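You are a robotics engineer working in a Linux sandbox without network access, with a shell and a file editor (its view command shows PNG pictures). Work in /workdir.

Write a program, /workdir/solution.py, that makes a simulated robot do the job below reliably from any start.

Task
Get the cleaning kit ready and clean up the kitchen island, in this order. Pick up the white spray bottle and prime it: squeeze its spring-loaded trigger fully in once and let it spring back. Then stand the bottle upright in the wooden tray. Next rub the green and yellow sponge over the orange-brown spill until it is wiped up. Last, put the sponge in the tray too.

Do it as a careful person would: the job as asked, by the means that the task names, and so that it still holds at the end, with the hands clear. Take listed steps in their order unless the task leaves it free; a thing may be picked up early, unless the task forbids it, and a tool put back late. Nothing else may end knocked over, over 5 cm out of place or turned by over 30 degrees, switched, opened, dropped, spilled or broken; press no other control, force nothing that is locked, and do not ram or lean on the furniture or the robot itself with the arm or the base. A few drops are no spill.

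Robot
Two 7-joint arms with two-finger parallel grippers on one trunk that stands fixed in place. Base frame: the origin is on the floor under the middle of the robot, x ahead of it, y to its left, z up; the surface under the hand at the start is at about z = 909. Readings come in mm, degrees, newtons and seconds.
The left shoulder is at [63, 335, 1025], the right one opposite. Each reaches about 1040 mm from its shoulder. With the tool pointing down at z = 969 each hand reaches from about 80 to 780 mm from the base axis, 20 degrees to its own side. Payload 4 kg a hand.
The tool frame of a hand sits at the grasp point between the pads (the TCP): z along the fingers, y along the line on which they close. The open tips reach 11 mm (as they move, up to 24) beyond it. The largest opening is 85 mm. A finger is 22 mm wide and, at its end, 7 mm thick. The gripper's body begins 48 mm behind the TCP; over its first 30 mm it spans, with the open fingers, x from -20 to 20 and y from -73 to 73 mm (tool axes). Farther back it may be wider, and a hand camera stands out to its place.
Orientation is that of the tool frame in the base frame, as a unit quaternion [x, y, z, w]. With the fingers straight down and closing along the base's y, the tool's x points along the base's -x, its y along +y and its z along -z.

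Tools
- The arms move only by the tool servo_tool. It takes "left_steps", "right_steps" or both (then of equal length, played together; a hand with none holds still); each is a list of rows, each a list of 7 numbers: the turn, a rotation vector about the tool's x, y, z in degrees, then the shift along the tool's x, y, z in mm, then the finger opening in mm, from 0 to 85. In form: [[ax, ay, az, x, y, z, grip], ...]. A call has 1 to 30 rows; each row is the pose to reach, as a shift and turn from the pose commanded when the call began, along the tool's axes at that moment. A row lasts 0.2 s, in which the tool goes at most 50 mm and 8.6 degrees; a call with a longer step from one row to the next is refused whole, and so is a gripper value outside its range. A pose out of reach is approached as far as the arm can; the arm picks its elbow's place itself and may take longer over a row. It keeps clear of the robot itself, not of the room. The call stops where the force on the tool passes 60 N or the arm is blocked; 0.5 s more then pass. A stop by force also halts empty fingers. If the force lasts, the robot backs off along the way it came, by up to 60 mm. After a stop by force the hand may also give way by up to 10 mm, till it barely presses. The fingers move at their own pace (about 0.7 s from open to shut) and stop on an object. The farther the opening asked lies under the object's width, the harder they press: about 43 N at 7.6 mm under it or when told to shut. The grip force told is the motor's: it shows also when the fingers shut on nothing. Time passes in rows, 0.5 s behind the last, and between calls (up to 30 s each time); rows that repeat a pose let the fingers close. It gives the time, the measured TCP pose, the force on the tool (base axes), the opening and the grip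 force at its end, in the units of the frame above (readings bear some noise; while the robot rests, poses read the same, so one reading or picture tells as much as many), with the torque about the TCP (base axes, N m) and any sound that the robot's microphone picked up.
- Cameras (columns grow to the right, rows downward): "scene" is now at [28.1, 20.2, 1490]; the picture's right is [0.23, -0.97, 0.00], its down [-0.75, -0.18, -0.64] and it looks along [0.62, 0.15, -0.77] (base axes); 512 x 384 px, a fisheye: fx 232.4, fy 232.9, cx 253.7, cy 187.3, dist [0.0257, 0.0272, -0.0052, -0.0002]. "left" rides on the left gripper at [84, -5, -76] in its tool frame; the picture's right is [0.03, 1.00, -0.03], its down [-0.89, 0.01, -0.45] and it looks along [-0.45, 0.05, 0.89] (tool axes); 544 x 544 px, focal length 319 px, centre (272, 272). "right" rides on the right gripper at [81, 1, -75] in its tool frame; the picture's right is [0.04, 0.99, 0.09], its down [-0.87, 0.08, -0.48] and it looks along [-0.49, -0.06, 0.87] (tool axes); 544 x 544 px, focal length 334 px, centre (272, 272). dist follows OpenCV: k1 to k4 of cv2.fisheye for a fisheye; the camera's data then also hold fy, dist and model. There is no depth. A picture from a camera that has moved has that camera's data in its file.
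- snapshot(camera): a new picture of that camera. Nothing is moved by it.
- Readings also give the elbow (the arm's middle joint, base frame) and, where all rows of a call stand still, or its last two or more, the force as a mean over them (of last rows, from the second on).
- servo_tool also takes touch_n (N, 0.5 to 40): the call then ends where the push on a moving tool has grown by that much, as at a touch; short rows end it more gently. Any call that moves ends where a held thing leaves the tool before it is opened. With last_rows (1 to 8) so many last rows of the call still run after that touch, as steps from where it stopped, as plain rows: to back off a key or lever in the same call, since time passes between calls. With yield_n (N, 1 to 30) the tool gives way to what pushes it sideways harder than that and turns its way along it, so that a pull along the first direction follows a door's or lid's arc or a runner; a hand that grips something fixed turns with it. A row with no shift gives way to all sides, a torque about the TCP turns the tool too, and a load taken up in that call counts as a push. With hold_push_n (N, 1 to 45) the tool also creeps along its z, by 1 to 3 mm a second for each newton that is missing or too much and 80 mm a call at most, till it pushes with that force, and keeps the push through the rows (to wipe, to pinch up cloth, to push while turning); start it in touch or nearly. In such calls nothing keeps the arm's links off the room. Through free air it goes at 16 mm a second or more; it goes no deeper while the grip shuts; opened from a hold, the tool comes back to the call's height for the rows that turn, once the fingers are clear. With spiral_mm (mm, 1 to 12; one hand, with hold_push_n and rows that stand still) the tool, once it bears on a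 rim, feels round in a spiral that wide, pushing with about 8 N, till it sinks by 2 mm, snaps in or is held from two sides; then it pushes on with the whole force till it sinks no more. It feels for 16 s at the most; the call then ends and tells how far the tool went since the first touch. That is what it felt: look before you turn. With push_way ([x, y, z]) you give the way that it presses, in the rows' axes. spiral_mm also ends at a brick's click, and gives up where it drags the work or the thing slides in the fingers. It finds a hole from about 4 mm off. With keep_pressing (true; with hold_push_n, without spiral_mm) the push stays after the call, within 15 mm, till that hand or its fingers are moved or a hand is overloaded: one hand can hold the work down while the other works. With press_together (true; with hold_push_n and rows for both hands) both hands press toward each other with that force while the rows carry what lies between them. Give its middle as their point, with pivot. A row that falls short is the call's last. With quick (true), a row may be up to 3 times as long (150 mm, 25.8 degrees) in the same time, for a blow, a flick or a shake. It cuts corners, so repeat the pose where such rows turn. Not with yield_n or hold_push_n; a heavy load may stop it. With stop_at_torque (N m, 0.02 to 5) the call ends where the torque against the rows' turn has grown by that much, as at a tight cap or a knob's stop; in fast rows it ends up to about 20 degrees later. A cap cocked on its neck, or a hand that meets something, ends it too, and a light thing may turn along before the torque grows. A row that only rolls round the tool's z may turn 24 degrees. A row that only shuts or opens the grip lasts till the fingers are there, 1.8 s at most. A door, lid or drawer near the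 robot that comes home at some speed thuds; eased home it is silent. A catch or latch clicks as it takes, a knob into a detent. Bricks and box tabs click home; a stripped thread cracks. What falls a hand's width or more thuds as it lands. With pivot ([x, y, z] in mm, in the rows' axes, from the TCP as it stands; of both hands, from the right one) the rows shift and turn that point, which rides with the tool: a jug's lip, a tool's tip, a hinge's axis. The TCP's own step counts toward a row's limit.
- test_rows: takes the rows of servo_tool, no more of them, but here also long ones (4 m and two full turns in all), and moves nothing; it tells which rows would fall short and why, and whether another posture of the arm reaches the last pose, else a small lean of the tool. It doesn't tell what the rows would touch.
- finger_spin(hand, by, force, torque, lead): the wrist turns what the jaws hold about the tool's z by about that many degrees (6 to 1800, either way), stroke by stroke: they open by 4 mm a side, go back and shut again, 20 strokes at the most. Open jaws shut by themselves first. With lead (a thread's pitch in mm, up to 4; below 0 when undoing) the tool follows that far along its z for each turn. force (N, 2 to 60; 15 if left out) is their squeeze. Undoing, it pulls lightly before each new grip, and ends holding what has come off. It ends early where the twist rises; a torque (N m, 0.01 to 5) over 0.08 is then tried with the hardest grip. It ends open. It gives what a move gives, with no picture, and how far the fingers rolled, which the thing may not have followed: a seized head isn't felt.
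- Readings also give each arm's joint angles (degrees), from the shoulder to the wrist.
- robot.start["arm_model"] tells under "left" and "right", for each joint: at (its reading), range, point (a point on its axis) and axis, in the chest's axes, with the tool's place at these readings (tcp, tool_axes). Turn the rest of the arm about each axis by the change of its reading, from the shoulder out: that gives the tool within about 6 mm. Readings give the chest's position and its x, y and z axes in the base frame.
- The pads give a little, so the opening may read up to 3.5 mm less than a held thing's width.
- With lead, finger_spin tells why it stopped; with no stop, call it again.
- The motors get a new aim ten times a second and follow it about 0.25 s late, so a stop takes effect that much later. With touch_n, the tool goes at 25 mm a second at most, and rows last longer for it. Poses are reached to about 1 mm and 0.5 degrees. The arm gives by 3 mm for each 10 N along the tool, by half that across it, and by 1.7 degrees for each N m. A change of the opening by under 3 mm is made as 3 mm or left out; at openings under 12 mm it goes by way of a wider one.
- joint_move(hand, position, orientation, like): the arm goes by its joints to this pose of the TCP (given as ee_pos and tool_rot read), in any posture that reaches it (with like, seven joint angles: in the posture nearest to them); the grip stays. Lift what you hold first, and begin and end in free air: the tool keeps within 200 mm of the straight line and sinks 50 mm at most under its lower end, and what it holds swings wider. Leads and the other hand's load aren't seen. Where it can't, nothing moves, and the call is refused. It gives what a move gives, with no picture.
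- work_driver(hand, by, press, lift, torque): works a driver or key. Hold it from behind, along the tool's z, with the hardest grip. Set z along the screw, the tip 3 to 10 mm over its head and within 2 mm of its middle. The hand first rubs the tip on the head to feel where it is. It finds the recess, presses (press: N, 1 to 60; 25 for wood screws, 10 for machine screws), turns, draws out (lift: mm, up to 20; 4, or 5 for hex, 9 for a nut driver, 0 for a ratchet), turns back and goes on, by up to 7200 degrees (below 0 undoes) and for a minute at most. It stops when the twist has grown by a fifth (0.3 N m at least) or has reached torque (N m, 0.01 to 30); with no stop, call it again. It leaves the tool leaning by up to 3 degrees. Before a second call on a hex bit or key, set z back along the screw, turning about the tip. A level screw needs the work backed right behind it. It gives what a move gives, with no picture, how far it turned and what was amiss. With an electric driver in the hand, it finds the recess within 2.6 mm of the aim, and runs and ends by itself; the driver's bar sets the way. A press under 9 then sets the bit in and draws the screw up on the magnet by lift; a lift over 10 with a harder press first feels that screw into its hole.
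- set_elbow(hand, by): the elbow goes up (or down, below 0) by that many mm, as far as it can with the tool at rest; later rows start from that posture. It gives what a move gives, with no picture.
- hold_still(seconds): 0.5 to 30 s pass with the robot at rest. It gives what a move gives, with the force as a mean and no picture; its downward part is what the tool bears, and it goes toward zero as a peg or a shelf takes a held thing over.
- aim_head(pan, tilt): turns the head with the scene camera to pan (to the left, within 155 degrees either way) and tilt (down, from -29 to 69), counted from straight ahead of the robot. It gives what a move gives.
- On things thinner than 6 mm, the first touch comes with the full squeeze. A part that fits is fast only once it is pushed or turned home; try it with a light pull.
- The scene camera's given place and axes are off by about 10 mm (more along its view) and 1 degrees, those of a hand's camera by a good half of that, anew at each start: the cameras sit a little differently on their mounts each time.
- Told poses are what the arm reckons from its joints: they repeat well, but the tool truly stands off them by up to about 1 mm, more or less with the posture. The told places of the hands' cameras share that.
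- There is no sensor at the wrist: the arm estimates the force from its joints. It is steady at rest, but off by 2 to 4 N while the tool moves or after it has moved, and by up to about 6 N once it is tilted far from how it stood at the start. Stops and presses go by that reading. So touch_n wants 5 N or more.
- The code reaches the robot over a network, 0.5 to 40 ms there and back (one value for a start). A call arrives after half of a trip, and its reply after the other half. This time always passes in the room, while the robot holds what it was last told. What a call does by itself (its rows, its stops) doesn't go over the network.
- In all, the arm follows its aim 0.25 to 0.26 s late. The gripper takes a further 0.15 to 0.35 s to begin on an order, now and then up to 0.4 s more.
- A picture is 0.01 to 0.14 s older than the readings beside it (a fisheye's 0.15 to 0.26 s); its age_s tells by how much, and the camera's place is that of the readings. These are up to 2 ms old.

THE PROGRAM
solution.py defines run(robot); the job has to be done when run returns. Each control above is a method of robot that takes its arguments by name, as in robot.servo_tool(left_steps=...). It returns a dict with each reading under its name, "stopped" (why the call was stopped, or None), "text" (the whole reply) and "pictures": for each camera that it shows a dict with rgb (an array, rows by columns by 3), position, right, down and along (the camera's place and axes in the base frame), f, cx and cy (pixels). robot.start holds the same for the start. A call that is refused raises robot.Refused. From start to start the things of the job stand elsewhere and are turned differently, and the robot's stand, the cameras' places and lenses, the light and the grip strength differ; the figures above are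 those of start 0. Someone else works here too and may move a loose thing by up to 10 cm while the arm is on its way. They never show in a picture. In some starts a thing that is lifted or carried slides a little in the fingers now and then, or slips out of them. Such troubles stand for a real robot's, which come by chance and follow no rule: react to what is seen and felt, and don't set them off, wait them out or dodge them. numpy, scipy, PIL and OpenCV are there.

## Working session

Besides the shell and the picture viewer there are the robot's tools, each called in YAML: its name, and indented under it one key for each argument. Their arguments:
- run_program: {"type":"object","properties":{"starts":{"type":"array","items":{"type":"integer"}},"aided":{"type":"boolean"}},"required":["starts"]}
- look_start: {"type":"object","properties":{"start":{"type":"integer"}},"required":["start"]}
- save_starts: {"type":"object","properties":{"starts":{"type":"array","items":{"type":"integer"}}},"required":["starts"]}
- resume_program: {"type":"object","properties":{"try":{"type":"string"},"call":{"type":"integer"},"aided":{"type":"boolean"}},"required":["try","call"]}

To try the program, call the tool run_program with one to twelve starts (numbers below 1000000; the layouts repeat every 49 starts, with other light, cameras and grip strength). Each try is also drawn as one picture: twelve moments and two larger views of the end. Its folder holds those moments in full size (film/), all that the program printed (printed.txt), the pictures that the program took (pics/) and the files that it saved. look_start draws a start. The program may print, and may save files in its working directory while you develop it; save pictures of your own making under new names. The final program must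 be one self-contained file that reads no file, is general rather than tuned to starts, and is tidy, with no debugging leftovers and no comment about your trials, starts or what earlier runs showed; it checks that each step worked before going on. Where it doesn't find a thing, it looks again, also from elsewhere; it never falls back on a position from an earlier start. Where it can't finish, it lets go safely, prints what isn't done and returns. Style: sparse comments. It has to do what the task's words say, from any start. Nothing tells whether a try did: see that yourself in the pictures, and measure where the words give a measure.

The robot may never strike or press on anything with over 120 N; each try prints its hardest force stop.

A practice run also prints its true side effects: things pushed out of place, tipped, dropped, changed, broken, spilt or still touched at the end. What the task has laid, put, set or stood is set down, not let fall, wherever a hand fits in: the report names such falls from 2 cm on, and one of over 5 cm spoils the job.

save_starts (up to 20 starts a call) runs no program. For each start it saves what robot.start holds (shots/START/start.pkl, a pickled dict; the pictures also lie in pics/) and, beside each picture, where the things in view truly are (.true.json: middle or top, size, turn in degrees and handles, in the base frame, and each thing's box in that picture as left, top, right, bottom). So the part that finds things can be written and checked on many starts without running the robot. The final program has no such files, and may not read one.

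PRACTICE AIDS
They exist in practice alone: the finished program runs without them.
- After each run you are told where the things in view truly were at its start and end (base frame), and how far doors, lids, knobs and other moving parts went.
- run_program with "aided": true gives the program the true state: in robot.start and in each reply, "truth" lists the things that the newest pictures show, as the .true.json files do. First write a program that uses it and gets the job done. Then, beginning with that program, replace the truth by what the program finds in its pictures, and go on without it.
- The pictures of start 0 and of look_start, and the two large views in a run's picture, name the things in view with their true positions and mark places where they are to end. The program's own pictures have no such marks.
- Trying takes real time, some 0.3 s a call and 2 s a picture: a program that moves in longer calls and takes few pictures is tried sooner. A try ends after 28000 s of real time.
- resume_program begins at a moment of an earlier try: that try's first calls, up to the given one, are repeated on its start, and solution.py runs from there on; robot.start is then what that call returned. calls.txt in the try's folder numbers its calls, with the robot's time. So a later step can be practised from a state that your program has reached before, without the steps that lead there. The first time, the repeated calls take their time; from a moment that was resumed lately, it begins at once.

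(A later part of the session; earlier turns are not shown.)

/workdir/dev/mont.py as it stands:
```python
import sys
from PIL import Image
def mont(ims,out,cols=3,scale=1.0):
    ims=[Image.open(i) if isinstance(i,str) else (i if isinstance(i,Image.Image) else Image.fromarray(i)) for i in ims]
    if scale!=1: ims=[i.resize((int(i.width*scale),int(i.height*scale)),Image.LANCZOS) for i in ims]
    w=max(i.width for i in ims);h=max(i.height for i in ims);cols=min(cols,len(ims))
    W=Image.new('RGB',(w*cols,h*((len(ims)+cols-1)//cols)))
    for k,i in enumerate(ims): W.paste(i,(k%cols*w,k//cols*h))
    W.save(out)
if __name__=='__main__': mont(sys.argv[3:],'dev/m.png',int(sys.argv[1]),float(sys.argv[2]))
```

View /workdir/dev/m.png

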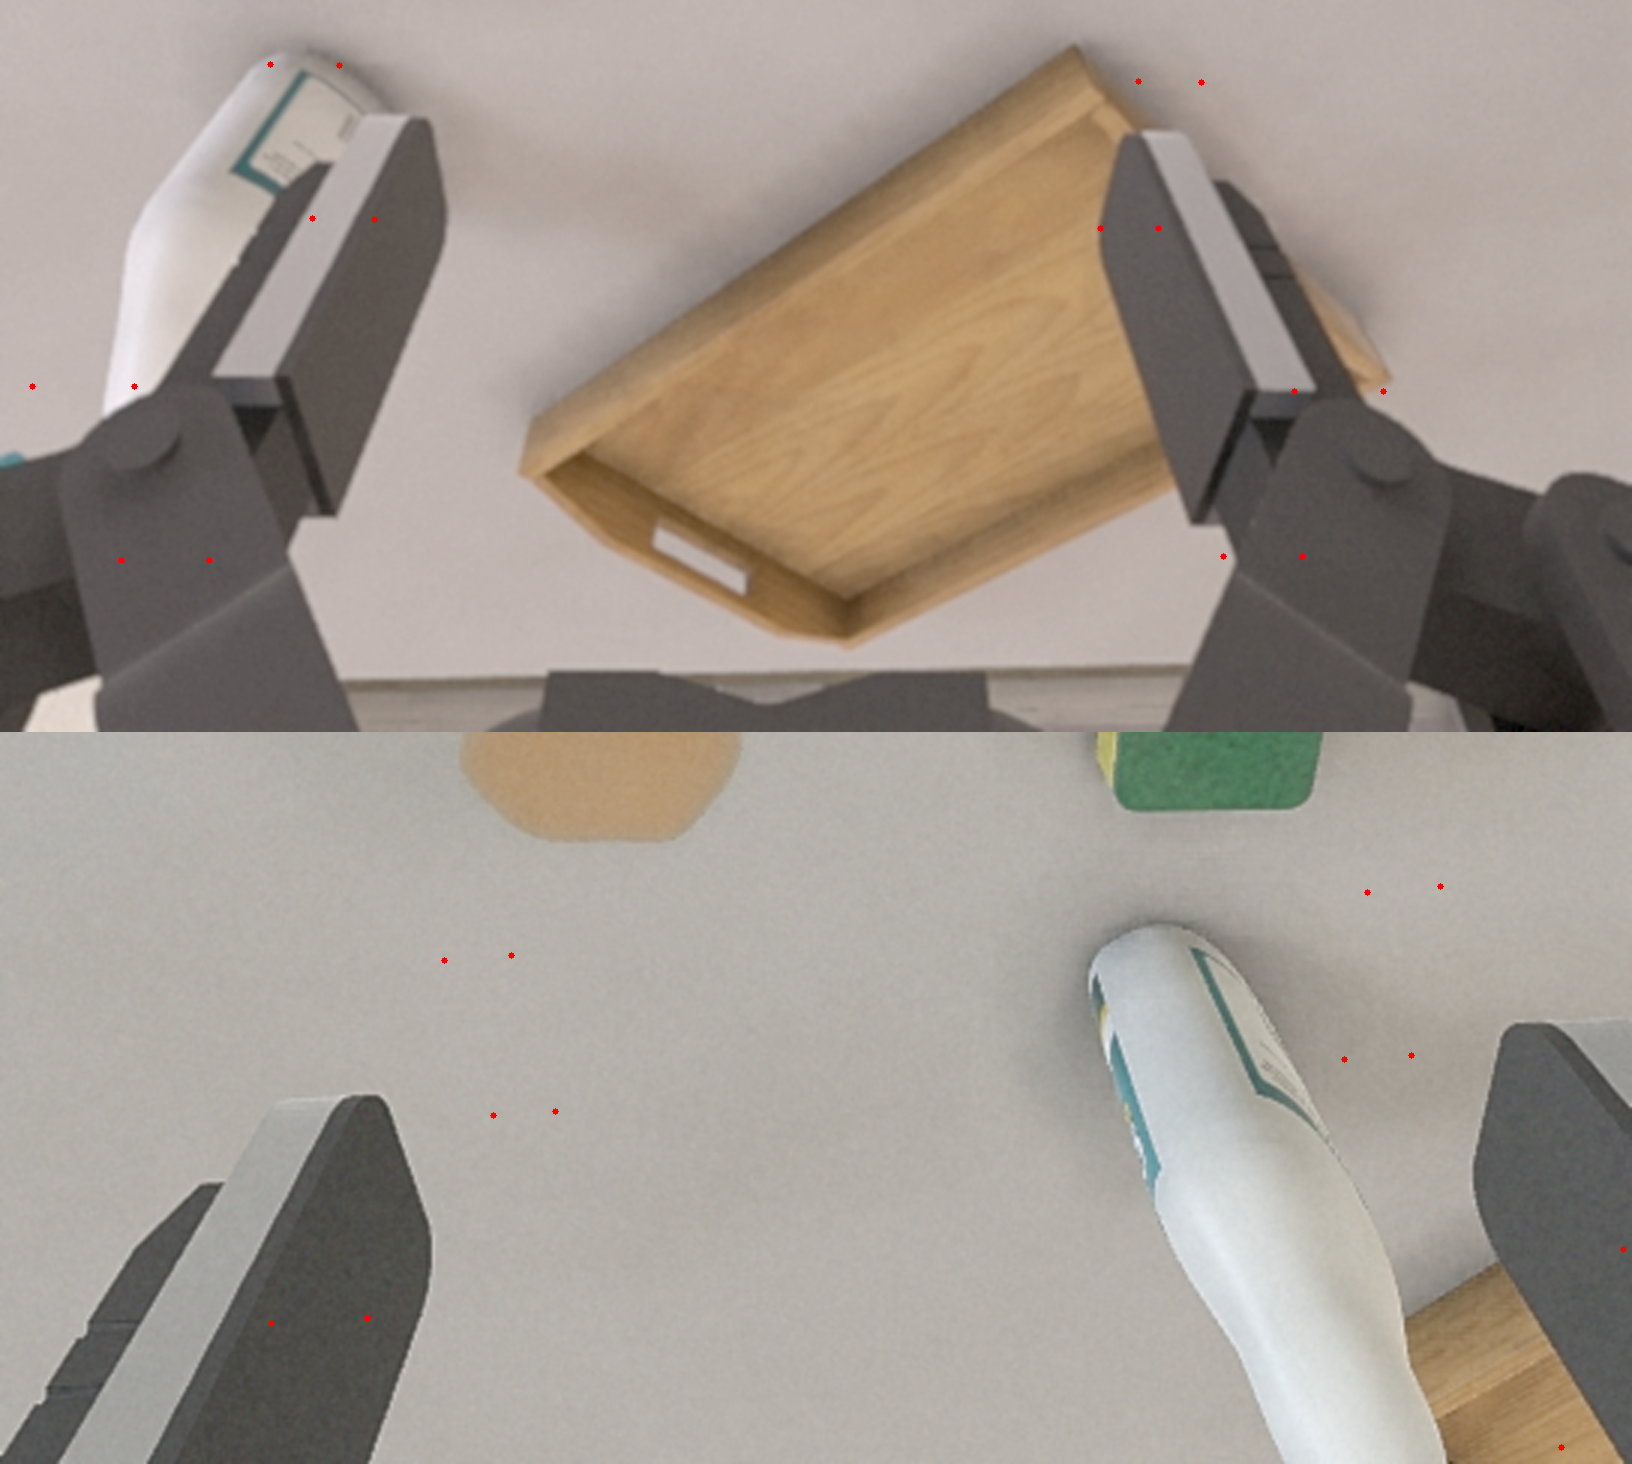

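```bash
mkdir -p /workdir/src && cd /workdir && cat > src/a_kin.py <<'E'
import itertools

import cv2
import numpy as np
from scipy import ndimage
from scipy.spatial.transform import Rotation

UP = np.array([0.0, 0.0, 1.0])
SIDES = {"left": 1, "right": -1}
OTHER = {"left": "right", "right": "left"}


# ---------------------------------------------------------------- geometry

def unit(v):
    v = np.asarray(v, float)
    return v / np.maximum(np.linalg.norm(v, axis=-1, keepdims=True), 1e-9)


def norm(v):
    return np.linalg.norm(v, axis=-1)


def wrap(angle, period=360.0):
    return (angle + period / 2) % period - period / 2


def turn(rotvec):
    return Rotation.from_rotvec(rotvec, degrees=True).as_matrix()


def rotvec(matrix):
    return Rotation.from_matrix(matrix).as_rotvec(degrees=True)


def rot_z(angle):
    return turn(np.multiply.outer(angle, UP))


def rot_y(angle):
    return turn(np.multiply.outer(angle, [0.0, 1.0, 0.0]))


def heading(v):
    return np.degrees(np.arctan2(v[..., 1], v[..., 0]))


def pose(position=(0, 0, 0), rotation=None):
    T = np.eye(4)
    T[:3, 3] = position
    if rotation is not None:
        T[:3, :3] = rotation
    return T


def inv(T):
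    return np.linalg.inv(T)


def apply(T, points):
    return np.asarray(points, float) @ T[:3, :3].T + T[:3, 3]


def shifted(T, by):
    return pose(by) @ T


def hand_axes(yaw, pitch):
    """Fingers pointing along `yaw`, `pitch` degrees down; jaws level, camera on top."""
    return rot_z(yaw) @ rot_y(90.0 + pitch) @ rot_z(180.0)


def between(A, B, step=30.0, step_deg=6.0):
    shift, spin = B[:3, 3] - A[:3, 3], rotvec(A[:3, :3].T @ B[:3, :3])
    n = max(1, int(np.ceil(max(norm(shift) / step, norm(spin) / step_deg))))
    return [pose(A[:3, 3] + shift * k / n, A[:3, :3] @ turn(spin * k / n)) for k in range(1, n + 1)]


def through(poses, step=30.0, step_deg=6.0):
    return [T for A, B in zip(poses, poses[1:]) for T in between(A, B, step, step_deg)]


# ---------------------------------------------------------------- arm kinematics

class Arm:
    UPPER, FORE, HAND = 420.8, 314.4, 309.5

    def __init__(self, side, model, chest):
        self.sign = SIDES[side]
        self.at = np.array(model["at"])
        self.low, self.high = np.array(model["range"]).T
        self.points = np.array(model["point"]) + chest
        self.axes = unit(model["axis"])
        self.cross = np.array([np.cross(np.eye(3), a) for a in self.axes])
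        self.tcp = np.array(model["tcp"]) + chest
        self.tool = Rotation.from_matrix(np.array(model["tool_axes"]).T).as_matrix()
        self.shoulder = np.array([*self.points[0, :2], self.points[1, 2]])

    def forward(self, q):
        """Tool poses, joint points and joint axes for a batch of postures."""
        change = np.radians(np.atleast_2d(q) - self.at)
        n = len(change)
        R, t = np.tile(np.eye(3), (n, 1, 1)), np.zeros((n, 3))
        points, axes = np.empty((n, 7, 3)), np.empty((n, 7, 3))
        for j, K in enumerate(self.cross):
            points[:, j], axes[:, j] = R @ self.points[j] + t, R @ self.axes[j]
            a = change[:, j, None, None]
            R = R @ (np.eye(3) + np.sin(a) * K + (1 - np.cos(a)) * (K @ K))
            t = points[:, j] - R @ self.points[j]
        T = np.tile(np.eye(4), (n, 1, 1))
        T[:, :3, :3], T[:, :3, 3] = R @ self.tool, R @ self.tcp + t
        return T, points, axes

    def follow(self, q, goals, rounds=3):
        """Least joint motion from q toward the goal poses; also tells which were reached."""
        q = np.array(np.atleast_2d(q), float)
        for k in range(rounds + 1):
            T, points, axes = self.forward(q)
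            spin = np.radians(rotvec(goals[..., :3, :3] @ T[:, :3, :3].transpose(0, 2, 1)))
            miss = np.hstack([(goals[..., :3, 3] - T[:, :3, 3]) / 300, spin])
            if k == rounds:
                return q, norm(miss) < 0.01
            J = np.concatenate([np.cross(axes, T[:, None, :3, 3] - points) / 300, axes], 2)
            gram = J.transpose(0, 2, 1) @ J + 1e-3 * np.eye(6)
            q += np.degrees(J @ np.linalg.solve(gram, miss[..., None]))[..., 0]

    def postures(self, goals, swivels=(0,), margin=6.0):
        """Elbow-up postures for a batch of tool poses, with the index of the pose each one reaches."""
        goals = np.reshape(goals, (-1, 4, 4))
        span = goals[:, :3, 3] - self.HAND * goals[:, :3, 2] - self.shoulder
        near = np.flatnonzero((norm(span) > 250) & (norm(span) < self.UPPER + self.FORE - 8))
        if not len(near):
            return np.zeros((0, 7)), near
        index, swivel, flip = (a.ravel() for a in np.meshgrid(near, swivels, (1, -1)))
        span, d = span[index], norm(span[index])
        bend = np.degrees(np.arccos((d ** 2 - self.UPPER ** 2 - self.FORE ** 2) / (2 * self.UPPER * self.FORE)))
        lift = np.degrees(np.arccos((d ** 2 + self.UPPER ** 2 - self.FORE ** 2) / (2 * self.UPPER * d)))
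        lean = np.degrees(np.arccos(span[:, 2] / d)) - lift
        upper = turn(unit(span) * -self.sign * swivel[:, None]) @ rot_z(heading(span)) @ rot_y(lean)
        a1, a2, a3 = self.euler(upper, np.where(lean < 0, -1, 1))
        a1, a3 = np.where(swivel == 0, heading(span), a1), np.where(swivel == 0, 0, a3)
        rest = (upper @ rot_y(bend)).transpose(0, 2, 1) @ goals[index, :3, :3] @ rot_z(180.0)
        a5, a6, a7 = self.euler(rest, flip)
        s = self.sign
        q, reached = self.follow(np.column_stack([-s * a1, a2, s * a3, bend, s * a5, a6, s * a7]), goals[index])
        good = reached & (self.slack(q) > margin)
        return q[good], index[good]

    @staticmethod
    def euler(R, flip):
        return (np.degrees(np.arctan2(flip * R[:, 1, 2], flip * R[:, 0, 2])),
                np.degrees(flip * np.arccos(np.clip(R[:, 2, 2], -1, 1))),
                np.degrees(np.arctan2(flip * R[:, 2, 1], -flip * R[:, 2, 0])))

    def slack(self, q):
        return np.minimum(q - self.low, self.high - q).min(-1)
E
cat > dev/probe2.py <<'E'
import pickle,time
class P:
    def __init__(s,robot):
        s.r=robot; s.s=dict(robot.start); s.grip={'left':85,'right':85}; s.shots=[]
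        s.arm={h:Arm(h,robot.start['arm_model'][h],np.array(robot.start['chest position'])) for h in SIDES}
        s.mount={}
        for h in s.grip:
            c=robot.start['pictures'][h]
            s.mount[h]=inv(s.T(h))@pose(c['position'],np.column_stack([c['right'],c['down'],c['along']]))
            s.mount[h][:3,:3]=Rotation.from_matrix(s.mount[h][:3,:3]).as_matrix()
        s.truth={t['name']:t for t in robot.start.get('truth',[])}
    def up(s,o):
        s.s.update(o); return o
    def T(s,h): return pose(s.s[h+'_ee_pos'],Rotation.from_quat(s.s[h+'_tool_rot']).as_matrix())
    def q(s,h): return np.array(s.s[h+'_joint angles'])
    def move(s,h,G,grip=None,step=30,**kw):
        T=s.T(h)
        if grip is not None: s.grip[h]=grip
        path=between(T,G,step); q=s.q(h)
        for X in path: q,ok=s.arm[h].follow(q,X)
        rows=[[*map(float,rotvec((inv(T)@X)[:3,:3])),*map(float,(inv(T)@X)[:3,3]),s.grip[h]] for X in path]
        t=time.time()
        o=s.up(s.r.servo_tool(**{h+'_steps':rows},**kw))
        print('move',h,len(rows),'err',np.round(s.T(h)[:3,3]-G[:3,3],1),o['stopped'],np.round(s.q(h)),'sim',np.round(q[0]),'el',np.round(s.s[h+'_elbow']),np.round(s.arm[h].forward(q)[1][0,3]),o['t'],round(time.time()-t,1))
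        return o
    def jq(s,h,q,G=None):
        if G is None: G=s.arm[h].forward(q)[0][0]
        t=time.time()
        try: o=s.up(s.r.joint_move(hand=h,position=list(map(float,G[:3,3])),orientation=list(map(float,Rotation.from_matrix(G[:3,:3]).as_quat())),like=list(map(float,q))))
        except s.r.Refused as e:
            print('refused',h,np.round(q),e); return None
        print('jm',h,np.round(G[:3,3]),'err',np.round(s.T(h)[:3,3]-G[:3,3],1),o['stopped'],np.round(q),np.round(s.q(h)-q),o['t'],round(time.time()-t,1))
        return o
    def jm(s,h,G):
        Q,_=s.arm[h].postures(G)
        if not len(Q): print('no ik',np.round(G[:3,3])); return None
        return s.jq(h,Q[np.argmin(norm(Q-s.q(h)))],G)
    def snap(s,c,tag=''):
        o=s.r.snapshot(camera=c); d=dict(o['pictures'][c]); d['cam']=c; d['tag']=tag
        s.truth.update({t['name']:t for t in o.get('truth') or []}); d['truth']=dict(s.truth)
        d['state']={k:v for k,v in s.s.items() if k not in('pictures','arm_model','truth','text')}
        s.shots.append(d); return o
    def cam(s,h,target,yaw,pitch,dist,roll=0):
        C=hand_axes(yaw,pitch)@rot_z(90.+roll)
        return pose(np.asarray(target)-dist*C[:,2],C)@inv(s.mount[h])
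    def save(s): pickle.dump(s.shots,open('shots.pkl','wb'))
E
cat src/a_kin.py dev/probe2.py > solution.py; cat >> solution.py <<'E'
def run(robot):
    b=P(robot)
    for h in SIDES:
        q=b.q(h).copy(); q[1:]=[-10,0,80,0,75,0]; b.jq(h,q)
        b.jq(h,[-70,-10,0,80,0,75,0])
        b.snap(h,'park')
    b.up(robot.aim_head(pan=0,tilt=45)); b.snap('scene')
    c=np.array(b.truth['wooden tray']['centre'])
    for h in SIDES:
        y0=heading(c-b.arm[h].shoulder)
        b.jq(h,[-SIDES[h]*y0,-10,0,80,0,75,0])
        for dy,p,d,r in ((0,55,450,0),(20,55,450,30),(-20,55,450,-30),(0,70,400,0),(0,45,560,60),(0,45,520,-60),(0,75,360,0),(25,60,400,-40)):
            if b.jm(h,b.cam(h,c+np.random.randn(3)*[50,50,0],y0+dy,p,d,r)): b.snap(h,'cal')
        b.jq(h,[-SIDES[h]*y0,-10,0,80,0,75,0])
        b.jq(h,[-30,-10,0,80,0,75,0])
    G=pose([560,0,1330],hand_axes(-45,10)); b.jm('left',G)
    b.jm('right',b.cam('right',apply(G,[30,0,-110]),45,5,300)); b.snap('right','grip')
    b.move('left',G@pose(rotation=rot_z(90.))); b.snap('right','grip')
    b.move('left',b.T('left'),grip=30);b.snap('right','grip');b.snap('left','w30')
    b.save()
E
```

```text
(no output)
```

run_program:
  starts: [0,3,34]
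  aided: true

```text
start 0: the program ran to its end; ended at 149 s after 47 calls; force stops 0; side effects: sponge was laid on the spill, not wiped over it; picture: runs/005_start0/film.png
truly, at the start (base frame, mm): spray bottle middle [835.0, 45.0, 1043.0], turned -41.0 degrees; spray bottle trigger middle [807.0, 69.0, 1134.0], turned to -0.0 degrees (shut 0.0, open 20.0); serving tray top [520.0, 230.0, 918.0], turned -64.0 degrees; sponge middle [353.0, -87.0, 925.0]; wooden tray middle [520.0, 230.0, 935.0], turned -64.0 degrees
truly, at the end (base frame, mm): spray bottle middle [835.0, 45.0, 1043.0], turned -41.0 degrees; spray bottle trigger middle [807.0, 69.0, 1134.0], turned to -0.0 degrees (shut 0.0, open 20.0); serving tray top [520.0, 230.0, 918.0], turned -64.0 degrees; sponge middle [353.0, -87.0, 925.0]
truly, parts that move: spray bottle trigger turns from 0 (shut) to 20 (open) degrees: -0 at the start, -0 to -0 on the way, -0 at the end
.]
no ik [ 186.  252. 1213.]
jm left [ 435.  250. 1170.] err [-0.1  0.1  0.2] None [ 16. -19.   0. 113.   6.  44.  -5.] [ 1. -0.  0.  0.  1. -0. -1.] 55.3 6.9
jm left [ 303.  116. 1174.] err [0.1 0.6 0.2] None [  83.    8.    0.   96.   45.  103. -140.] [-2. -0. -2. -0.  0.  0. -0.] 62.8 6.1
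jm left [ 450.  244. 1293.] err [-0.3 -0.3 -0.6] None [ 12. -10.   0.  80.   0.  75.   0.] [ 0.  0.  0.  0.  0.  0. -0.] 70.6 6.0
jm left [ 407.  529. 1293.] err [-0.1 -0.1 -0.1] None [-30 -10   0  80   0  75   0] [ 2. -0.  2.  0.  1. -0. -1.] 73.1 2.4
jm right [ 313.  -20. 1293.] err [ 0.1  0.1 -0. ] None [ 51. -10.   0.  80.   0.  75.   0.] [-2.  0. -2.  0. -0. -0.  0.] 79.0 4.9
jm right [ 378.   66. 1198.] err [ 0.1 -0.3 -0. ] None [ 59.  -8.   0. 119.  63.  14. -68.] [-0. -0.  0.  0.  1. -0. -1.] 83.2 3.5
jm right [ 453.   25. 1199.] err [-0.2 -0.2  0.3] None [  35.   -5.    0.  111.  139.  -18. -152.] [-7.  0. -7. -0. -2. -0.  1.] 88.0 4.0
jm right [ 297.   71. 1201.] err [-0.  -0.2  0. ] None [ 83. -11.   0. 119.  70.  39. -67.] [-4. -0. -3.  0. -0. -1.  0.] 93.0 3.8
jm right [ 398.   67. 1200.] err [ 0.5 -0.2 -0.1] None [ 54.  -3.   0. 101.  14.  34. -16.] [ 4. -0.  4.  0.  1. -0. -1.] 96.6 2.7
jm right [ 359.  -50. 1243.] err [-0.5  0.  -0.3] None [  77.  -15.    0.  111.   59.   60. -122.] [-6.  0. -4. -0. -2. -2.  1.] 102.6 4.6
jm right [ 354.  -50. 1217.] err [-0.  -0.2  0. ] None [  1. -11.   0. 119. 108. -68. -36.] [ 2. -0.  1.  0. -0.  1. -0.] 109.7 5.5
jm right [ 472.  155. 1172.] err [0.  0.  0.1] None [ 53.  15.  -0.  82.  11.  40. -12.] [-1. -0. -2.  0.  1. -0. -1.] 116.7 5.4
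jm right [ 480.  107. 1178.] err [ 0.6  0.  -0.1] None [ 22.  22.   0.  81. -60.  66. 114.] [-2.  0. -3.  0.  1. -1. -0.] 123.8 5.5
jm right [ 313.  -20. 1293.] err [ 0.  -0.1  0.6] None [ 51. -10.   0.  80.   0.  75.   0.] [-4.  0. -3. -0. -1.  0.  1.] 130.2 5.1
jm right [ 407. -529. 1293.] err [-0.   0.1 -0.4] None [-30 -10   0  80   0  75   0] [ 2. -0.  2.  0.  0.  0. -0.] 134.4 3.3
jm left [ 560.    0. 1330.] err [-0.3 -0.3  0.6] None [ 22.  -0.   0. 102. -91.  23.  96.] [-12.   0. -12.  -1.   2.   0.  -2.] 139.9 4.5
no ik [ 350.  -68. 1361.]
move left 16 err [ 0.6  0.3 -0.9] None [-53.  18. -94. 100. -20.   1. 129.] sim [ 10.   0. -12. 101. -91.  23. 186.] el [ 126.  437. 1427.] [  60.  336. 1446.] 147.1 5.4
move left 1 err [-0.1 -0.1 -0.2] None [-53.  18. -94. 100. -20.   1. 129.] sim [-53.  18. -94. 100. -20.   2. 129.] el [ 125.  437. 1427.] [ 125.  436. 1427.] 148.7 1.2

start 3: the program ran to its end; ended at 128 s after 43 calls; force stops 0; side effects: sponge was laid on the spill, not wiped over it; picture: runs/005_start3/film.png
truly, at the start (base frame, mm): spray bottle middle [813.0, -17.0, 1039.0], turned -89.0 degrees; spray bottle trigger middle [813.0, 19.0, 1129.0], turned to -0.0 degrees (shut 0.0, open 20.0); serving tray top [500.0, 264.0, 913.0], turned -124.0 degrees; sponge middle [716.0, -152.0, 920.0]; wooden tray middle [500.0, 264.0, 929.0], turned -124.0 degrees
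truly, at the end (base frame, mm): spray bottle middle [813.0, -17.0, 1039.0], turned -89.0 degrees; spray bottle trigger middle [813.0, 19.0, 1129.0], turned to -0.0 degrees (shut 0.0, open 20.0); serving tray top [500.0, 264.0, 913.0], turned -124.0 degrees; sponge middle [716.0, -152.0, 920.0]
truly, parts that move: spray bottle trigger turns from 0 (shut) to 20 (open) degrees: -0 at the start, -0 to -0 on the way, -0 at the end
 ik [ 273.  341. 1211.]
jm left [ 436.  251. 1167.] err [ 0.6  0.5 -0.4] None [ 16. -15.   0. 107.   6.  53. -13.] [-0. -0. -0.  0. -0. -0.  1.] 36.3 1.4
jm left [ 419.   93. 1171.] err [ 0.2 -0.2  0.2] None [  65.   13.    0.   86.   46.   91. -132.] [-1. -0. -1. -0.  0.  0.  0.] 43.0 5.0
jm left [ 455.  269. 1293.] err [-0.2  0.1  0.2] None [  9. -10.   0.  80.   0.  75.   0.] [-0. -0. -0.  0. -0. -0. -0.] 50.4 5.6
jm left [ 407.  529. 1293.] err [ 0.   0.5 -0.1] None [-30 -10   0  80   0  75   0] [ 1. -0.  1.  0. -0. -0. -0.] 52.7 2.2
jm right [ 297.   -8. 1293.] err [ 0.1  0.4 -0.2] None [ 53. -10.   0.  80.   0.  75.   0.] [-3.  0. -2.  0. -1. -0.  1.] 58.7 4.8
jm right [ 409.   87. 1185.] err [-0.   0.4 -0.7] None [ 43.  -2.   0. 110. -43.  19.  47.] [ 5. -0.  5.  0.  1. -0. -1.] 62.2 3.0
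jm right [ 501.    6. 1190.] err [ 0.4 -0.3 -0.2] None [ 17.   5.   0. 101. -60.  45.  58.] [ 1.  0.  1. -0. -0.  0.  0.] 64.2 1.6
jm right [ 277.  114. 1188.] err [-0.4 -0.4 -0. ] None [  76.   -7.    0.  111. -137.  -30.  144.] [-4.  0. -4. -0. -1.  0.  0.] 69.3 4.1
jm right [ 449.  160. 1191.] err [ 0.2 -0.2 -0. ] None [ 48.  14.  -0.  79. -11.  44.  12.] [-1. -0. -1.  1.  0. -1.  0.] 76.7 5.6
jm right [ 307.   49. 1237.] err [-0.3 -0.2 -0.1] None [  86.  -11.    0.  111. -117.  -52.   52.] [-3. -0. -3.  0. -0.  1.  0.] 82.8 4.5
jm right [3.430e+02 1.000e+00 1.204e+03] err [ 0.3 -0.3 -0.5] None [ 18.  -8.   0. 110. -59.  60. 130.] [ 1. -0.  1.  0. -0. -0. -0.] 89.2 4.9
jm right [ 379.  180. 1164.] err [ 0.5 -0.1  0.2] None [57. 13. -0. 82. -2. 46. -1.] [-1.  0. -1. -0.  0.  0. -0.] 96.5 5.5
jm right [ 435.   50. 1166.] err [-0.6  0.3  0.2] None [ 20.  20.   0.  80. -49.  78. 114.] [-2. -0. -3.  0.  1. -1. -1.] 103.1 4.7
jm right [ 297.   -8. 1293.] err [0.4 0.2 0.1] None [ 53. -10.   0.  80.   0.  75.   0.] [-4.  0. -3. -0. -1.  0.  1.] 109.5 4.8
jm right [ 407. -529. 1293.] err [-0.7 -0.8 -0.1] None [-30 -10   0  80   0  75   0] [ 1. -0.  1.  0.  0. -0. -0.] 113.8 3.5
jm left [ 560.    0. 1330.] err [-0.6 -0.3 -0.4] None [ 22.  -0.   0. 102. -91.  23.  96.] [-13.   0. -13.  -0.   0.   0.  -1.] 119.3 4.3
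no ik [ 343.  -66. 1348.]
move left 16 err [-0.1  0.2  0. ] None [-53.  18. -94. 100. -21.   1. 129.] sim [  9.   0. -13. 101. -91.  23. 186.] el [ 124.  436. 1427.] [  60.  336. 1445.] 126.5 5.5
move left 1 err [ 0.6 -0.2  0.2] None [-53.  18. -94. 100. -20.   1. 129.] sim [-53.  18. -94. 100. -21.   1. 129.] el [ 125.  436. 1427.] [ 124.  436. 1427.] 128.0 1.1

start 34: the program ran to its end; ended at 152 s after 53 calls; force stops 0; side effects: sponge was laid on the spill, not wiped over it; picture: runs/005_start34/film.png
truly, at the start (base frame, mm): spray bottle middle [802.0, -93.0, 1046.0], turned 5.0 degrees; spray bottle trigger middle [766.0, -96.0, 1136.0], turned to -0.0 degrees (shut 0.0, open 20.0); serving tray top [666.0, 221.0, 921.0], turned -143.0 degrees; sponge middle [431.0, -153.0, 927.0]; wooden tray middle [666.0, 221.0, 938.0], turned -143.0 degrees
truly, at the end (base frame, mm): spray bottle middle [802.0, -93.0, 1046.0], turned 5.0 degrees; spray bottle trigger middle [766.0, -96.0, 1136.0], turned to -0.0 degrees (shut 0.0, open 20.0); serving tray top [666.0, 221.0, 921.0], turned -143.0 degrees; sponge middle [431.0, -153.0, 927.0]
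truly, parts that move: spray bottle trigger turns from 0 (shut) to 20 (open) degrees: -0 at the start, -0 to -0 on the way, -0 at the end; middle island unit drawer slides from 0 (shut) to 475 (open) mm: 0 at the start, 0 to 0 on the way, 0 at the end
6.   80. -138.] [ 1. -0.  0.  0.  0.  0. -0.] 63.2 7.6
jm left [ 541.  294. 1175.] err [ 0.5 -0.1  0.5] None [  -6.   -3.    0.   99.  158.  -48. -149.] [ 8. -0.  7.  0.  1.  0. -1.] 70.3 5.9
jm left [ 675.  244. 1179.] err [ 0.2  0.5 -0.4] None [  28.   19.    0.   82.   54.   56. -103.] [-2. -0. -2.  0.  1.  0. -0.] 76.4 4.6
jm left [ 453.  258. 1293.] err [0.  0.1 0.1] None [ 10. -10.   0.  80.   0.  75.   0.] [-1.  0. -0.  0. -0. -0. -0.] 82.3 4.3
jm left [ 407.  529. 1293.] err [-0.6  0.5 -0.4] None [-30 -10   0  80   0  75   0] [ 1. -0.  1.  0.  0. -0. -0.] 84.8 2.1
jm right [ 355.  -60. 1293.] err [-0.1 -0.   0.2] None [ 42. -10.   0.  80.   0.  75.   0.] [-1.  0. -1. -0. -0.  0.  0.] 90.3 4.1
jm right [ 501.  -19. 1192.] err [ 0.3 -0.3 -0.1] None [ 29.  -3.   0. 108. -32.  22.  32.] [ 6. -0.  6.  0.  1. -0. -1.] 93.7 2.7
jm right [ 545.  102. 1199.] err [ 0.2  0.1 -0.6] None [ 37.  13.  -0.  88. -22.  27.   1.] [ 1.  0.  1. -0. -1.  0.  0.] 96.0 1.8
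jm right [ 548.   89. 1194.] err [ 0.1 -0.2 -0.4] None [44. 12. -0. 90. 17. 25. -6.] [ 2.  0.  3. -0. -1.  0.  1.] 98.7 2.0
jm right [ 614.  215. 1199.] err [-0.  -0.1 -0.6] None [45. 40. -0. 36.  2. 63. -9.] [-0.  0. -1. -0.  1.  0. -0.] 101.9 2.4
jm right [ 418.   73. 1248.] err [ 0.  -0.2  0.3] None [  70.    3.    0.   94.   54.   53. -124.] [ 1. -0.  1. -0. -0. -0.  1.] 108.4 5.1
jm right [ 465.  -28. 1209.] err [ 0.2 -0.6 -0.1] None [ 12.  -1.   0. 105. 120. -51. -58.] [ 5. -0.  5.  0.  0. -0. -0.] 114.3 4.9
jm right [ 541.  134. 1172.] err [0.1 0.3 0.1] None [44. 24. -0. 64.  2. 55. -8.] [-1.  0. -1.  0.  1. -0. -0.] 122.0 6.0
jm right [ 550.   51. 1172.] err [ 0.3 -0.3 -0.3] None [ 17.  26.   0.  69. -48.  70.  99.] [-2.  0. -3. -0.  1. -1. -1.] 128.1 4.3
jm right [ 355.  -60. 1293.] err [-0.3 -0.6 -0.4] None [ 42. -10.   0.  80.   0.  75.   0.] [-2. -0. -1.  0. -1. -0.  1.] 133.7 4.2
jm right [ 407. -529. 1293.] err [-0.1 -0.3  0.3] None [-30 -10   0  80   0  75   0] [ 2. -0.  2.  0.  0. -0. -0.] 137.6 3.3
jm left [ 560.    0. 1330.] err [0.4 0.1 0.1] None [ 22.  -0.   0. 102. -91.  23.  96.] [-13.   0. -13.  -1.   1.   0.  -1.] 143.1 4.4
no ik [ 340.  -62. 1345.]
move left 16 err [-0.4 -0.2 -0.4] None [-53.  18. -94. 100. -22.   2. 130.] sim [  9.   0. -13. 101. -91.  23. 186.] el [ 122.  434. 1428.] [  61.  336. 1446.] 150.3 5.3
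move left 1 err [0.1 0.1 0.1] None [-53.  18. -94. 100. -22.   2. 130.] sim [-53.  17. -94. 100. -22.   2. 130.] el [ 122.  434. 1428.] [ 122.  433. 1428.] 151.6 1.0
```

```bash
cd /workdir; ls runs; cat runs/*_start0/printed.txt | cut -c1-200
```

```text
004_start35
005_start0
005_start3
005_start34
jm left [ 405.  128. 1293.] err [0.2 0.4 0. ] None [ 30. -10.   0.  80.   0.  75.   0.] [-3.  0. -2.  0. -1. -0.  1.] 8.3 6.4
jm left [ 198.  705. 1293.] err [-0.5  0.3  0.5] None [-70 -10   0  80   0  75   0] [ 2. -0.  2.  0.  0.  0. -0.] 13.3 4.2
jm right [ 406. -129. 1293.] err [-0.   0.1 -0.1] None [ 30. -10.   0.  80.   0.  75.   0.] [-3.  0. -2. -0. -1.  0.  1.] 21.6 6.7
jm right [ 198. -705. 1293.] err [-0.7 -0.1  0.3] None [-70 -10   0  80   0  75   0] [ 2.  0.  2. -0.  1.  0. -0.] 26.5 4.6
jm left [ 450.  244. 1293.] err [-0.4 -0.2 -0.3] None [ 12. -10.   0.  80.   0.  75.   0.] [-1.  0. -1.  0.  0.  0. -0.] 32.0 3.5
no ik [ 281.  346. 1194.]
jm left [ 328.  158. 1197.] err [0.5 0.2 0.4] None [ 90. -22.   0. 124.  62.  80. -75.] [-5. -0. -3. -0. -1. -2.  1.] 36.4 3.8
jm left [ 353.  315. 1197.] err [-0.4  0.1 -0.1] None [ -55.  -36.    0.  128.  122.  -72. -116.] [ 2. -0.  1.  0.  0.  1. -0.] 44.6 6.8
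jm left [ 426.  345. 1198.] err [0.3 0.  0.1] None [ -20.  -23.    0.  113.  152.  -50. -136.] [-3.  0. -2.  0. -2. -1.  2.] 46.7 1.8
no ik [ 174.  310. 1243.]
no ik [ 186.  252. 1213.]
jm left [ 435.  250. 1170.] err [-0.1  0.1  0.2] None [ 16. -19.   0. 113.   6.  44.  -5.] [ 1. -0.  0.  0.  1. -0. -1.] 55.3 6.9
jm left [ 303.  116. 1174.] err [0.1 0.6 0.2] None [  83.    8.    0.   96.   45.  103. -140.] [-2. -0. -2. -0.  0.  0. -0.] 62.8 6.1
jm left [ 450.  244. 1293.] err [-0.3 -0.3 -0.6] None [ 12. -10.   0.  80.   0.  75.   0.] [ 0.  0.  0.  0.  0.  0. -0.] 70.6 6.0
jm left [ 407.  529. 1293.] err [-0.1 -0.1 -0.1] None [-30 -10   0  80   0  75   0] [ 2. -0.  2.  0.  1. -0. -1.] 73.1 2.4
jm right [ 313.  -20. 1293.] err [ 0.1  0.1 -0. ] None [ 51. -10.   0.  80.   0.  75.   0.] [-2.  0. -2.  0. -0. -0.  0.] 79.0 4.9
jm right [ 378.   66. 1198.] err [ 0.1 -0.3 -0. ] None [ 59.  -8.   0. 119.  63.  14. -68.] [-0. -0.  0.  0.  1. -0. -1.] 83.2 3.5
jm right [ 453.   25. 1199.] err [-0.2 -0.2  0.3] None [  35.   -5.    0.  111.  139.  -18. -152.] [-7.  0. -7. -0. -2. -0.  1.] 88.0 4.0
jm right [ 297.   71. 1201.] err [-0.  -0.2  0. ] None [ 83. -11.   0. 119.  70.  39. -67.] [-4. -0. -3.  0. -0. -1.  0.] 93.0 3.8
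jm right [ 398.   67. 1200.] err [ 0.5 -0.2 -0.1] None [ 54.  -3.   0. 101.  14.  34. -16.] [ 4. -0.  4.  0.  1. -0. -1.] 96.6 2.7
jm right [ 359.  -50. 1243.] err [-0.5  0.  -0.3] None [  77.  -15.    0.  111.   59.   60. -122.] [-6.  0. -4. -0. -2. -2.  1.] 102.6 4.6
jm right [ 354.  -50. 1217.] err [-0.  -0.2  0. ] None [  1. -11.   0. 119. 108. -68. -36.] [ 2. -0.  1.  0. -0.  1. -0.] 109.7 5.5
jm right [ 472.  155. 1172.] err [0.  0.  0.1] None [ 53.  15.  -0.  82.  11.  40. -12.] [-1. -0. -2.  0.  1. -0. -1.] 116.7 5.4
jm right [ 480.  107. 1178.] err [ 0.6  0.  -0.1] None [ 22.  22.   0.  81. -60.  66. 114.] [-2.  0. -3.  0.  1. -1. -0.] 123.8 5.5
jm right [ 313.  -20. 1293.] err [ 0.  -0.1  0.6] None [ 51. -10.   0.  80.   0.  75.   0.] [-4.  0. -3. -0. -1.  0.  1.] 130.2 5.1
jm right [ 407. -529. 1293.] err [-0.   0.1 -0.4] None [-30 -10   0  80   0  75   0] [ 2. -0.  2.  0.  0.  0. -0.] 134.4 3.3
jm left [ 560.    0. 1330.] err [-0.3 -0.3  0.6] None [ 22.  -0.   0. 102. -91.  23.  96.] [-12.   0. -12.  -1.   2.   0.  -2.] 139.9 4.5
no ik [ 350.  -68. 1361.]
move left 16 err [ 0.6  0.3 -0.9] None [-53.  18. -94. 100. -20.   1. 129.] sim [ 10.   0. -12. 101. -91.  23. 186.] el [ 126.  437. 1427.] [  60.  336. 1446.] 147.1 5.4
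move left 1 err [-0.1 -0.1 -0.2] None [-53.  18. -94. 100. -20.   1. 129.] sim [-53.  18. -94. 100. -20.   2. 129.] el [ 125.  437. 1427.] [ 125.  436. 1427.] 148.7 1.2
```

```bash
cd /workdir && cat > dev/ba.py <<'E'
import pickle,sys,glob
exec(open('src/a_kin.py').read())
from scipy.optimize import least_squares
np.set_printoptions(suppress=True,precision=2,linewidth=200)
def camT(s): return pose(s['position'],Rotation.from_matrix(np.column_stack([s['right'],s['down'],s['along']])).as_matrix())
def ba(S,free):
    sift=cv2.SIFT_create(contrastThreshold=0.012)
    F=[]
    for s in S:
        g=cv2.cvtColor(s['rgb'],cv2.COLOR_RGB2GRAY); F.append(sift.detectAndCompute(g,None))
    M=[]
    for i,j in itertools.combinations(range(len(S)),2):
        for a,b in cv2.BFMatcher().knnMatch(F[i][1],F[j][1],k=2):
            p,q=np.array(F[i][0][a.queryIdx].pt),np.array(F[j][0][a.trainIdx].pt)
            if a.distance<.7*b.distance and norm(p-q)>5: M.append([i,j,*p,*q])
    M=np.array(M);I,J=M[:,0].astype(int),M[:,1].astype(int)
    T0=np.array([camT(s) for s in S]);f0=S[0]['f']
    def res(x,pts=False):
        x=np.r_[x,np.zeros(10-len(x))]
        T=T0@pose(x[:3],turn(x[3:6]));f=f0*(1+x[6]/100)
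        def ray(K,uv):
            u=(uv-.25+.5-272-x[7:9])/f;u=u*(1+x[9]/100*(u**2).sum(1))[:,None]
            return unit(np.einsum('nij,nj->ni',T[K,:3,:3],np.c_[u,np.ones(len(u))]))
        a,b=ray(I,M[:,2:4]),ray(J,M[:,4:6]);d=T[J,:3,3]-T[I,:3,3]
        if pts:
            n=np.cross(a,b);return T[I,:3,3]+a*((np.cross(d,b)*n).sum(1)/(n*n).sum(1))[:,None]
        return f*(np.cross(a,b)*d).sum(1)/np.sqrt((np.cross(d,a)**2).sum(1)+(np.cross(d,b)**2).sum(1))
    x=np.zeros(free)
    for sc in (8,3,1,.4): r=least_squares(res,x,loss='cauchy',f_scale=sc);x=r.x
    e=res(x);g=abs(e)<1
    return x,g.sum(),e[g].std(),np.sqrt(np.diag(np.linalg.inv(r.jac.T@r.jac)))*e[g].std(),np.median(res(x,1)[g][:,2])
if __name__=='__main__':
  out={}
  for d in sys.argv[1:]:
    A=pickle.load(open(d+'/shots.pkl','rb'))
    for h in SIDES:
        S=[s for s in A if s['cam']==h and s['tag']=='cal']
        for free in (6,7,10):
            x,n,e,sd,z=ba(S,free);print(d[5:],h,len(S),x,n,round(e,2),'sd',sd,round(z,1))
            out[d,h,free]=x
  pickle.dump(out,open('dev/ba.pkl','wb'))
E
python3 dev/ba.py runs/005_*
```

```text
005_start0 left 5 [ 2.5  -3.72 -0.32  0.22 -0.08 -0.06] 1558 0.3 sd [0.27 0.27 0.2  0.03 0.03 0.02] 919.8
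005_start0 left 5 [ 2.71 -4.12 -1.01  0.17 -0.11 -0.05  0.21] 1560 0.3 sd [0.25 0.23 0.88 0.03 0.03 0.02 0.23] 919.7
005_start0 left 5 [ 2.81 -4.15 -0.67  0.32 -0.06 -0.06  0.22  0.3  -0.94  0.31] 1560 0.3 sd [0.27 0.17 1.02 0.05 0.08 0.02 0.25 0.47 0.3  0.25] 919.7
005_start0 right 8 [-5.59  2.12 -7.87  0.75  0.43  0.09] 2871 0.37 sd [0.1  0.16 0.19 0.02 0.01 0.03] 918.9
005_start0 right 8 [-5.66  2.05 -3.81  0.75  0.44  0.06 -0.97] 2884 0.37 sd [0.11 0.16 0.62 0.02 0.01 0.03 0.14] 918.9
005_start0 right 8 [-5.36  2.13 -3.72  0.69  0.53  0.04 -1.01  0.79  0.44 -0.25] 2882 0.37 sd [0.16 0.19 0.67 0.04 0.03 0.03 0.15 0.28 0.27 0.16] 918.8
005_start3 left 3 [  0.2   -6.32 -14.61  -0.24   0.07   1.55] 510 0.24 sd [0.34 1.19 3.03 0.13 0.07 0.52] 919.1
005_start3 left 3 [  0.04  -7.65 -15.61  -0.39   0.15   2.09  -0.42] 512 0.25 sd [0.38 0.79 2.63 0.09 0.06 0.34 0.2 ] 922.5
005_start3 left 3 [ 108.63 -301.61 -787.73  -17.37   -0.59   78.92 -100.    -63.65   11.54    2.02] 579 0.0 sd [     49.85      52.98     243.49       0.84       0.89       4.81       0.         1.51       0.74 2649182.47] 2148.1
005_start3 right 8 [ 1.53 -3.59 10.51  0.42  0.1  -0.45] 4930 0.32 sd [0.07 0.08 0.11 0.01 0.01 0.01] 914.4
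005_start3 right 8 [ 1.51 -3.57 11.71  0.42  0.1  -0.45 -0.31] 4932 0.32 sd [0.07 0.08 0.42 0.01 0.01 0.01 0.11] 914.4
005_start3 right 8 [ 0.98 -3.43 12.67  0.25 -0.06 -0.46 -0.51 -1.51  1.34  0.21] 4936 0.32 sd [0.08 0.08 0.44 0.03 0.02 0.01 0.11 0.21 0.21 0.09] 914.5
005_start34 left 8 [-4.29  4.88  4.06 -0.14  0.06 -0.94] 2967 0.31 sd [0.11 0.12 0.12 0.01 0.01 0.01] 921.2
005_start34 left 8 [-4.3   4.88  3.28 -0.14  0.06 -0.94  0.2 ] 2969 0.31 sd [0.11 0.12 0.42 0.01 0.01 0.01 0.1 ] 921.2
005_start34 left 8 [-4.28  5.    3.21 -0.16  0.16 -0.94  0.17  0.67  0.27 -0.32] 2968 0.31 sd [0.11 0.13 0.45 0.03 0.04 0.01 0.1  0.28 0.27 0.16] 921.2
005_start34 right 8 [ 2.15 -1.6  -4.88  0.63 -0.33  0.12] 2140 0.32 sd [0.1  0.07 0.11 0.01 0.01 0.01] 921.5
005_start34 right 8 [ 2.12 -1.6  -2.8   0.63 -0.33  0.12 -0.49] 2139 0.32 sd [0.1  0.07 0.56 0.01 0.01 0.01 0.13] 921.5
005_start34 right 8 [ 2.19 -1.6  -2.53  0.6  -0.27  0.12 -0.53  0.48  0.23  0.16] 2136 0.32 sd [0.11 0.07 0.63 0.04 0.03 0.01 0.14 0.24 0.27 0.15] 921.5
```

```bash
cd /workdir && cat > dev/fing1.py <<'E'
import pickle,sys
exec(open('src/a_kin.py').read())
sys.path.insert(0,'dev')
from mont import mont
from ba import camT
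B=pickle.load(open('dev/ba.pkl','rb'))
out=[]
for (d,h,fr),x in B.items():
    if fr!=6 or (d.endswith('t3') and h=='left'): continue
    s=[s for s in pickle.load(open(d+'/shots.pkl','rb')) if s['cam']==h and s['tag']=='park'][0]
    T=pose(s['state'][h+'_ee_pos'],Rotation.from_quat(s['state'][h+'_tool_rot']).as_matrix())
    M=inv(T)@camT(s)@pose(x[:3],turn(x[3:]))
    print(d,h,np.round((inv(T)@camT(s))[:3,3],1),np.round(M[:3,3],1),s['f'])
    im=cv2.resize((255*(s['rgb']/255)**.6).astype('u1'),None,fx=1.5,fy=1.5,interpolation=cv2.INTER_CUBIC)
    for sg in(1,-1):
        for c in itertools.product((-11,11),(42.6*sg,49.6*sg),(11,-26.5)):
            P=apply(inv(M),c);u=P[:2]/P[2]*s['f']+272
            cv2.circle(im,tuple(int(x) for x in u*1.5),2,(255,0,0),-1)
    out.append(im[400:])
mont(out,'dev/m.png',2)
for i in (35,0,1,2,3,4,5,6):
  d=pickle.load(open(f'shots/{i}/start.pkl','rb'))
  print(i,[(np.round((inv(pose(d[h+'_ee_pos'],Rotation.from_quat(d[h+'_tool_rot']).as_matrix()))@camT(d['pictures'][h]))[:3,3]),d['pictures'][h]['f'],d['pictures'][h]['cx']) for h in SIDES])
E
python3 dev/fing1.py
```

```text
runs/005_start0 left [ 83.4  -4.4 -76. ] [ 86.9  -2.  -74.7] 319.3
runs/005_start0 right [ 81.4   0.8 -75.1] [ 83.2  -4.1 -83.5] 334.5
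runs/005_start3 right [ 84.9  -1.3 -76.8] [ 84.1   0.9 -65.8] 387.0
runs/005_start34 left [ 78.1   3.8 -79.4] [ 71.6  -0.2 -78.2] 388.2
runs/005_start34 right [ 86.2   0.2 -77.8] [ 89.7   2.  -81.8] 395.9
35 [(array([ 77.,   2., -74.]), 330.3, 272.0), (array([ 82.,  -3., -75.]), 358.4, 272.0)]
0 [(array([ 84.,  -5., -76.]), 319.3, 272.0), (array([ 81.,   1., -75.]), 334.5, 272.0)]
1 [(array([ 77.,  -4., -77.]), 377.8, 272.0), (array([ 78.,  -2., -79.]), 362.7, 272.0)]
2 [(array([ 80.,   6., -76.]), 354.5, 272.0), (array([ 84.,   1., -80.]), 371.1, 272.0)]
3 [(array([ 81.,  -1., -77.]), 332.6, 272.0), (array([ 85.,  -1., -76.]), 387.0, 272.0)]
4 [(array([ 83.,  -0., -75.]), 320.3, 272.0), (array([ 78.,  -5., -79.]), 371.0, 272.0)]
5 [(array([ 83.,   3., -76.]), 352.6, 272.0), (array([ 80.,   3., -74.]), 358.7, 272.0)]
6 [(array([ 79.,  -2., -79.]), 338.4, 272.0), (array([ 82.,   5., -76.]), 320.4, 272.0)]
```

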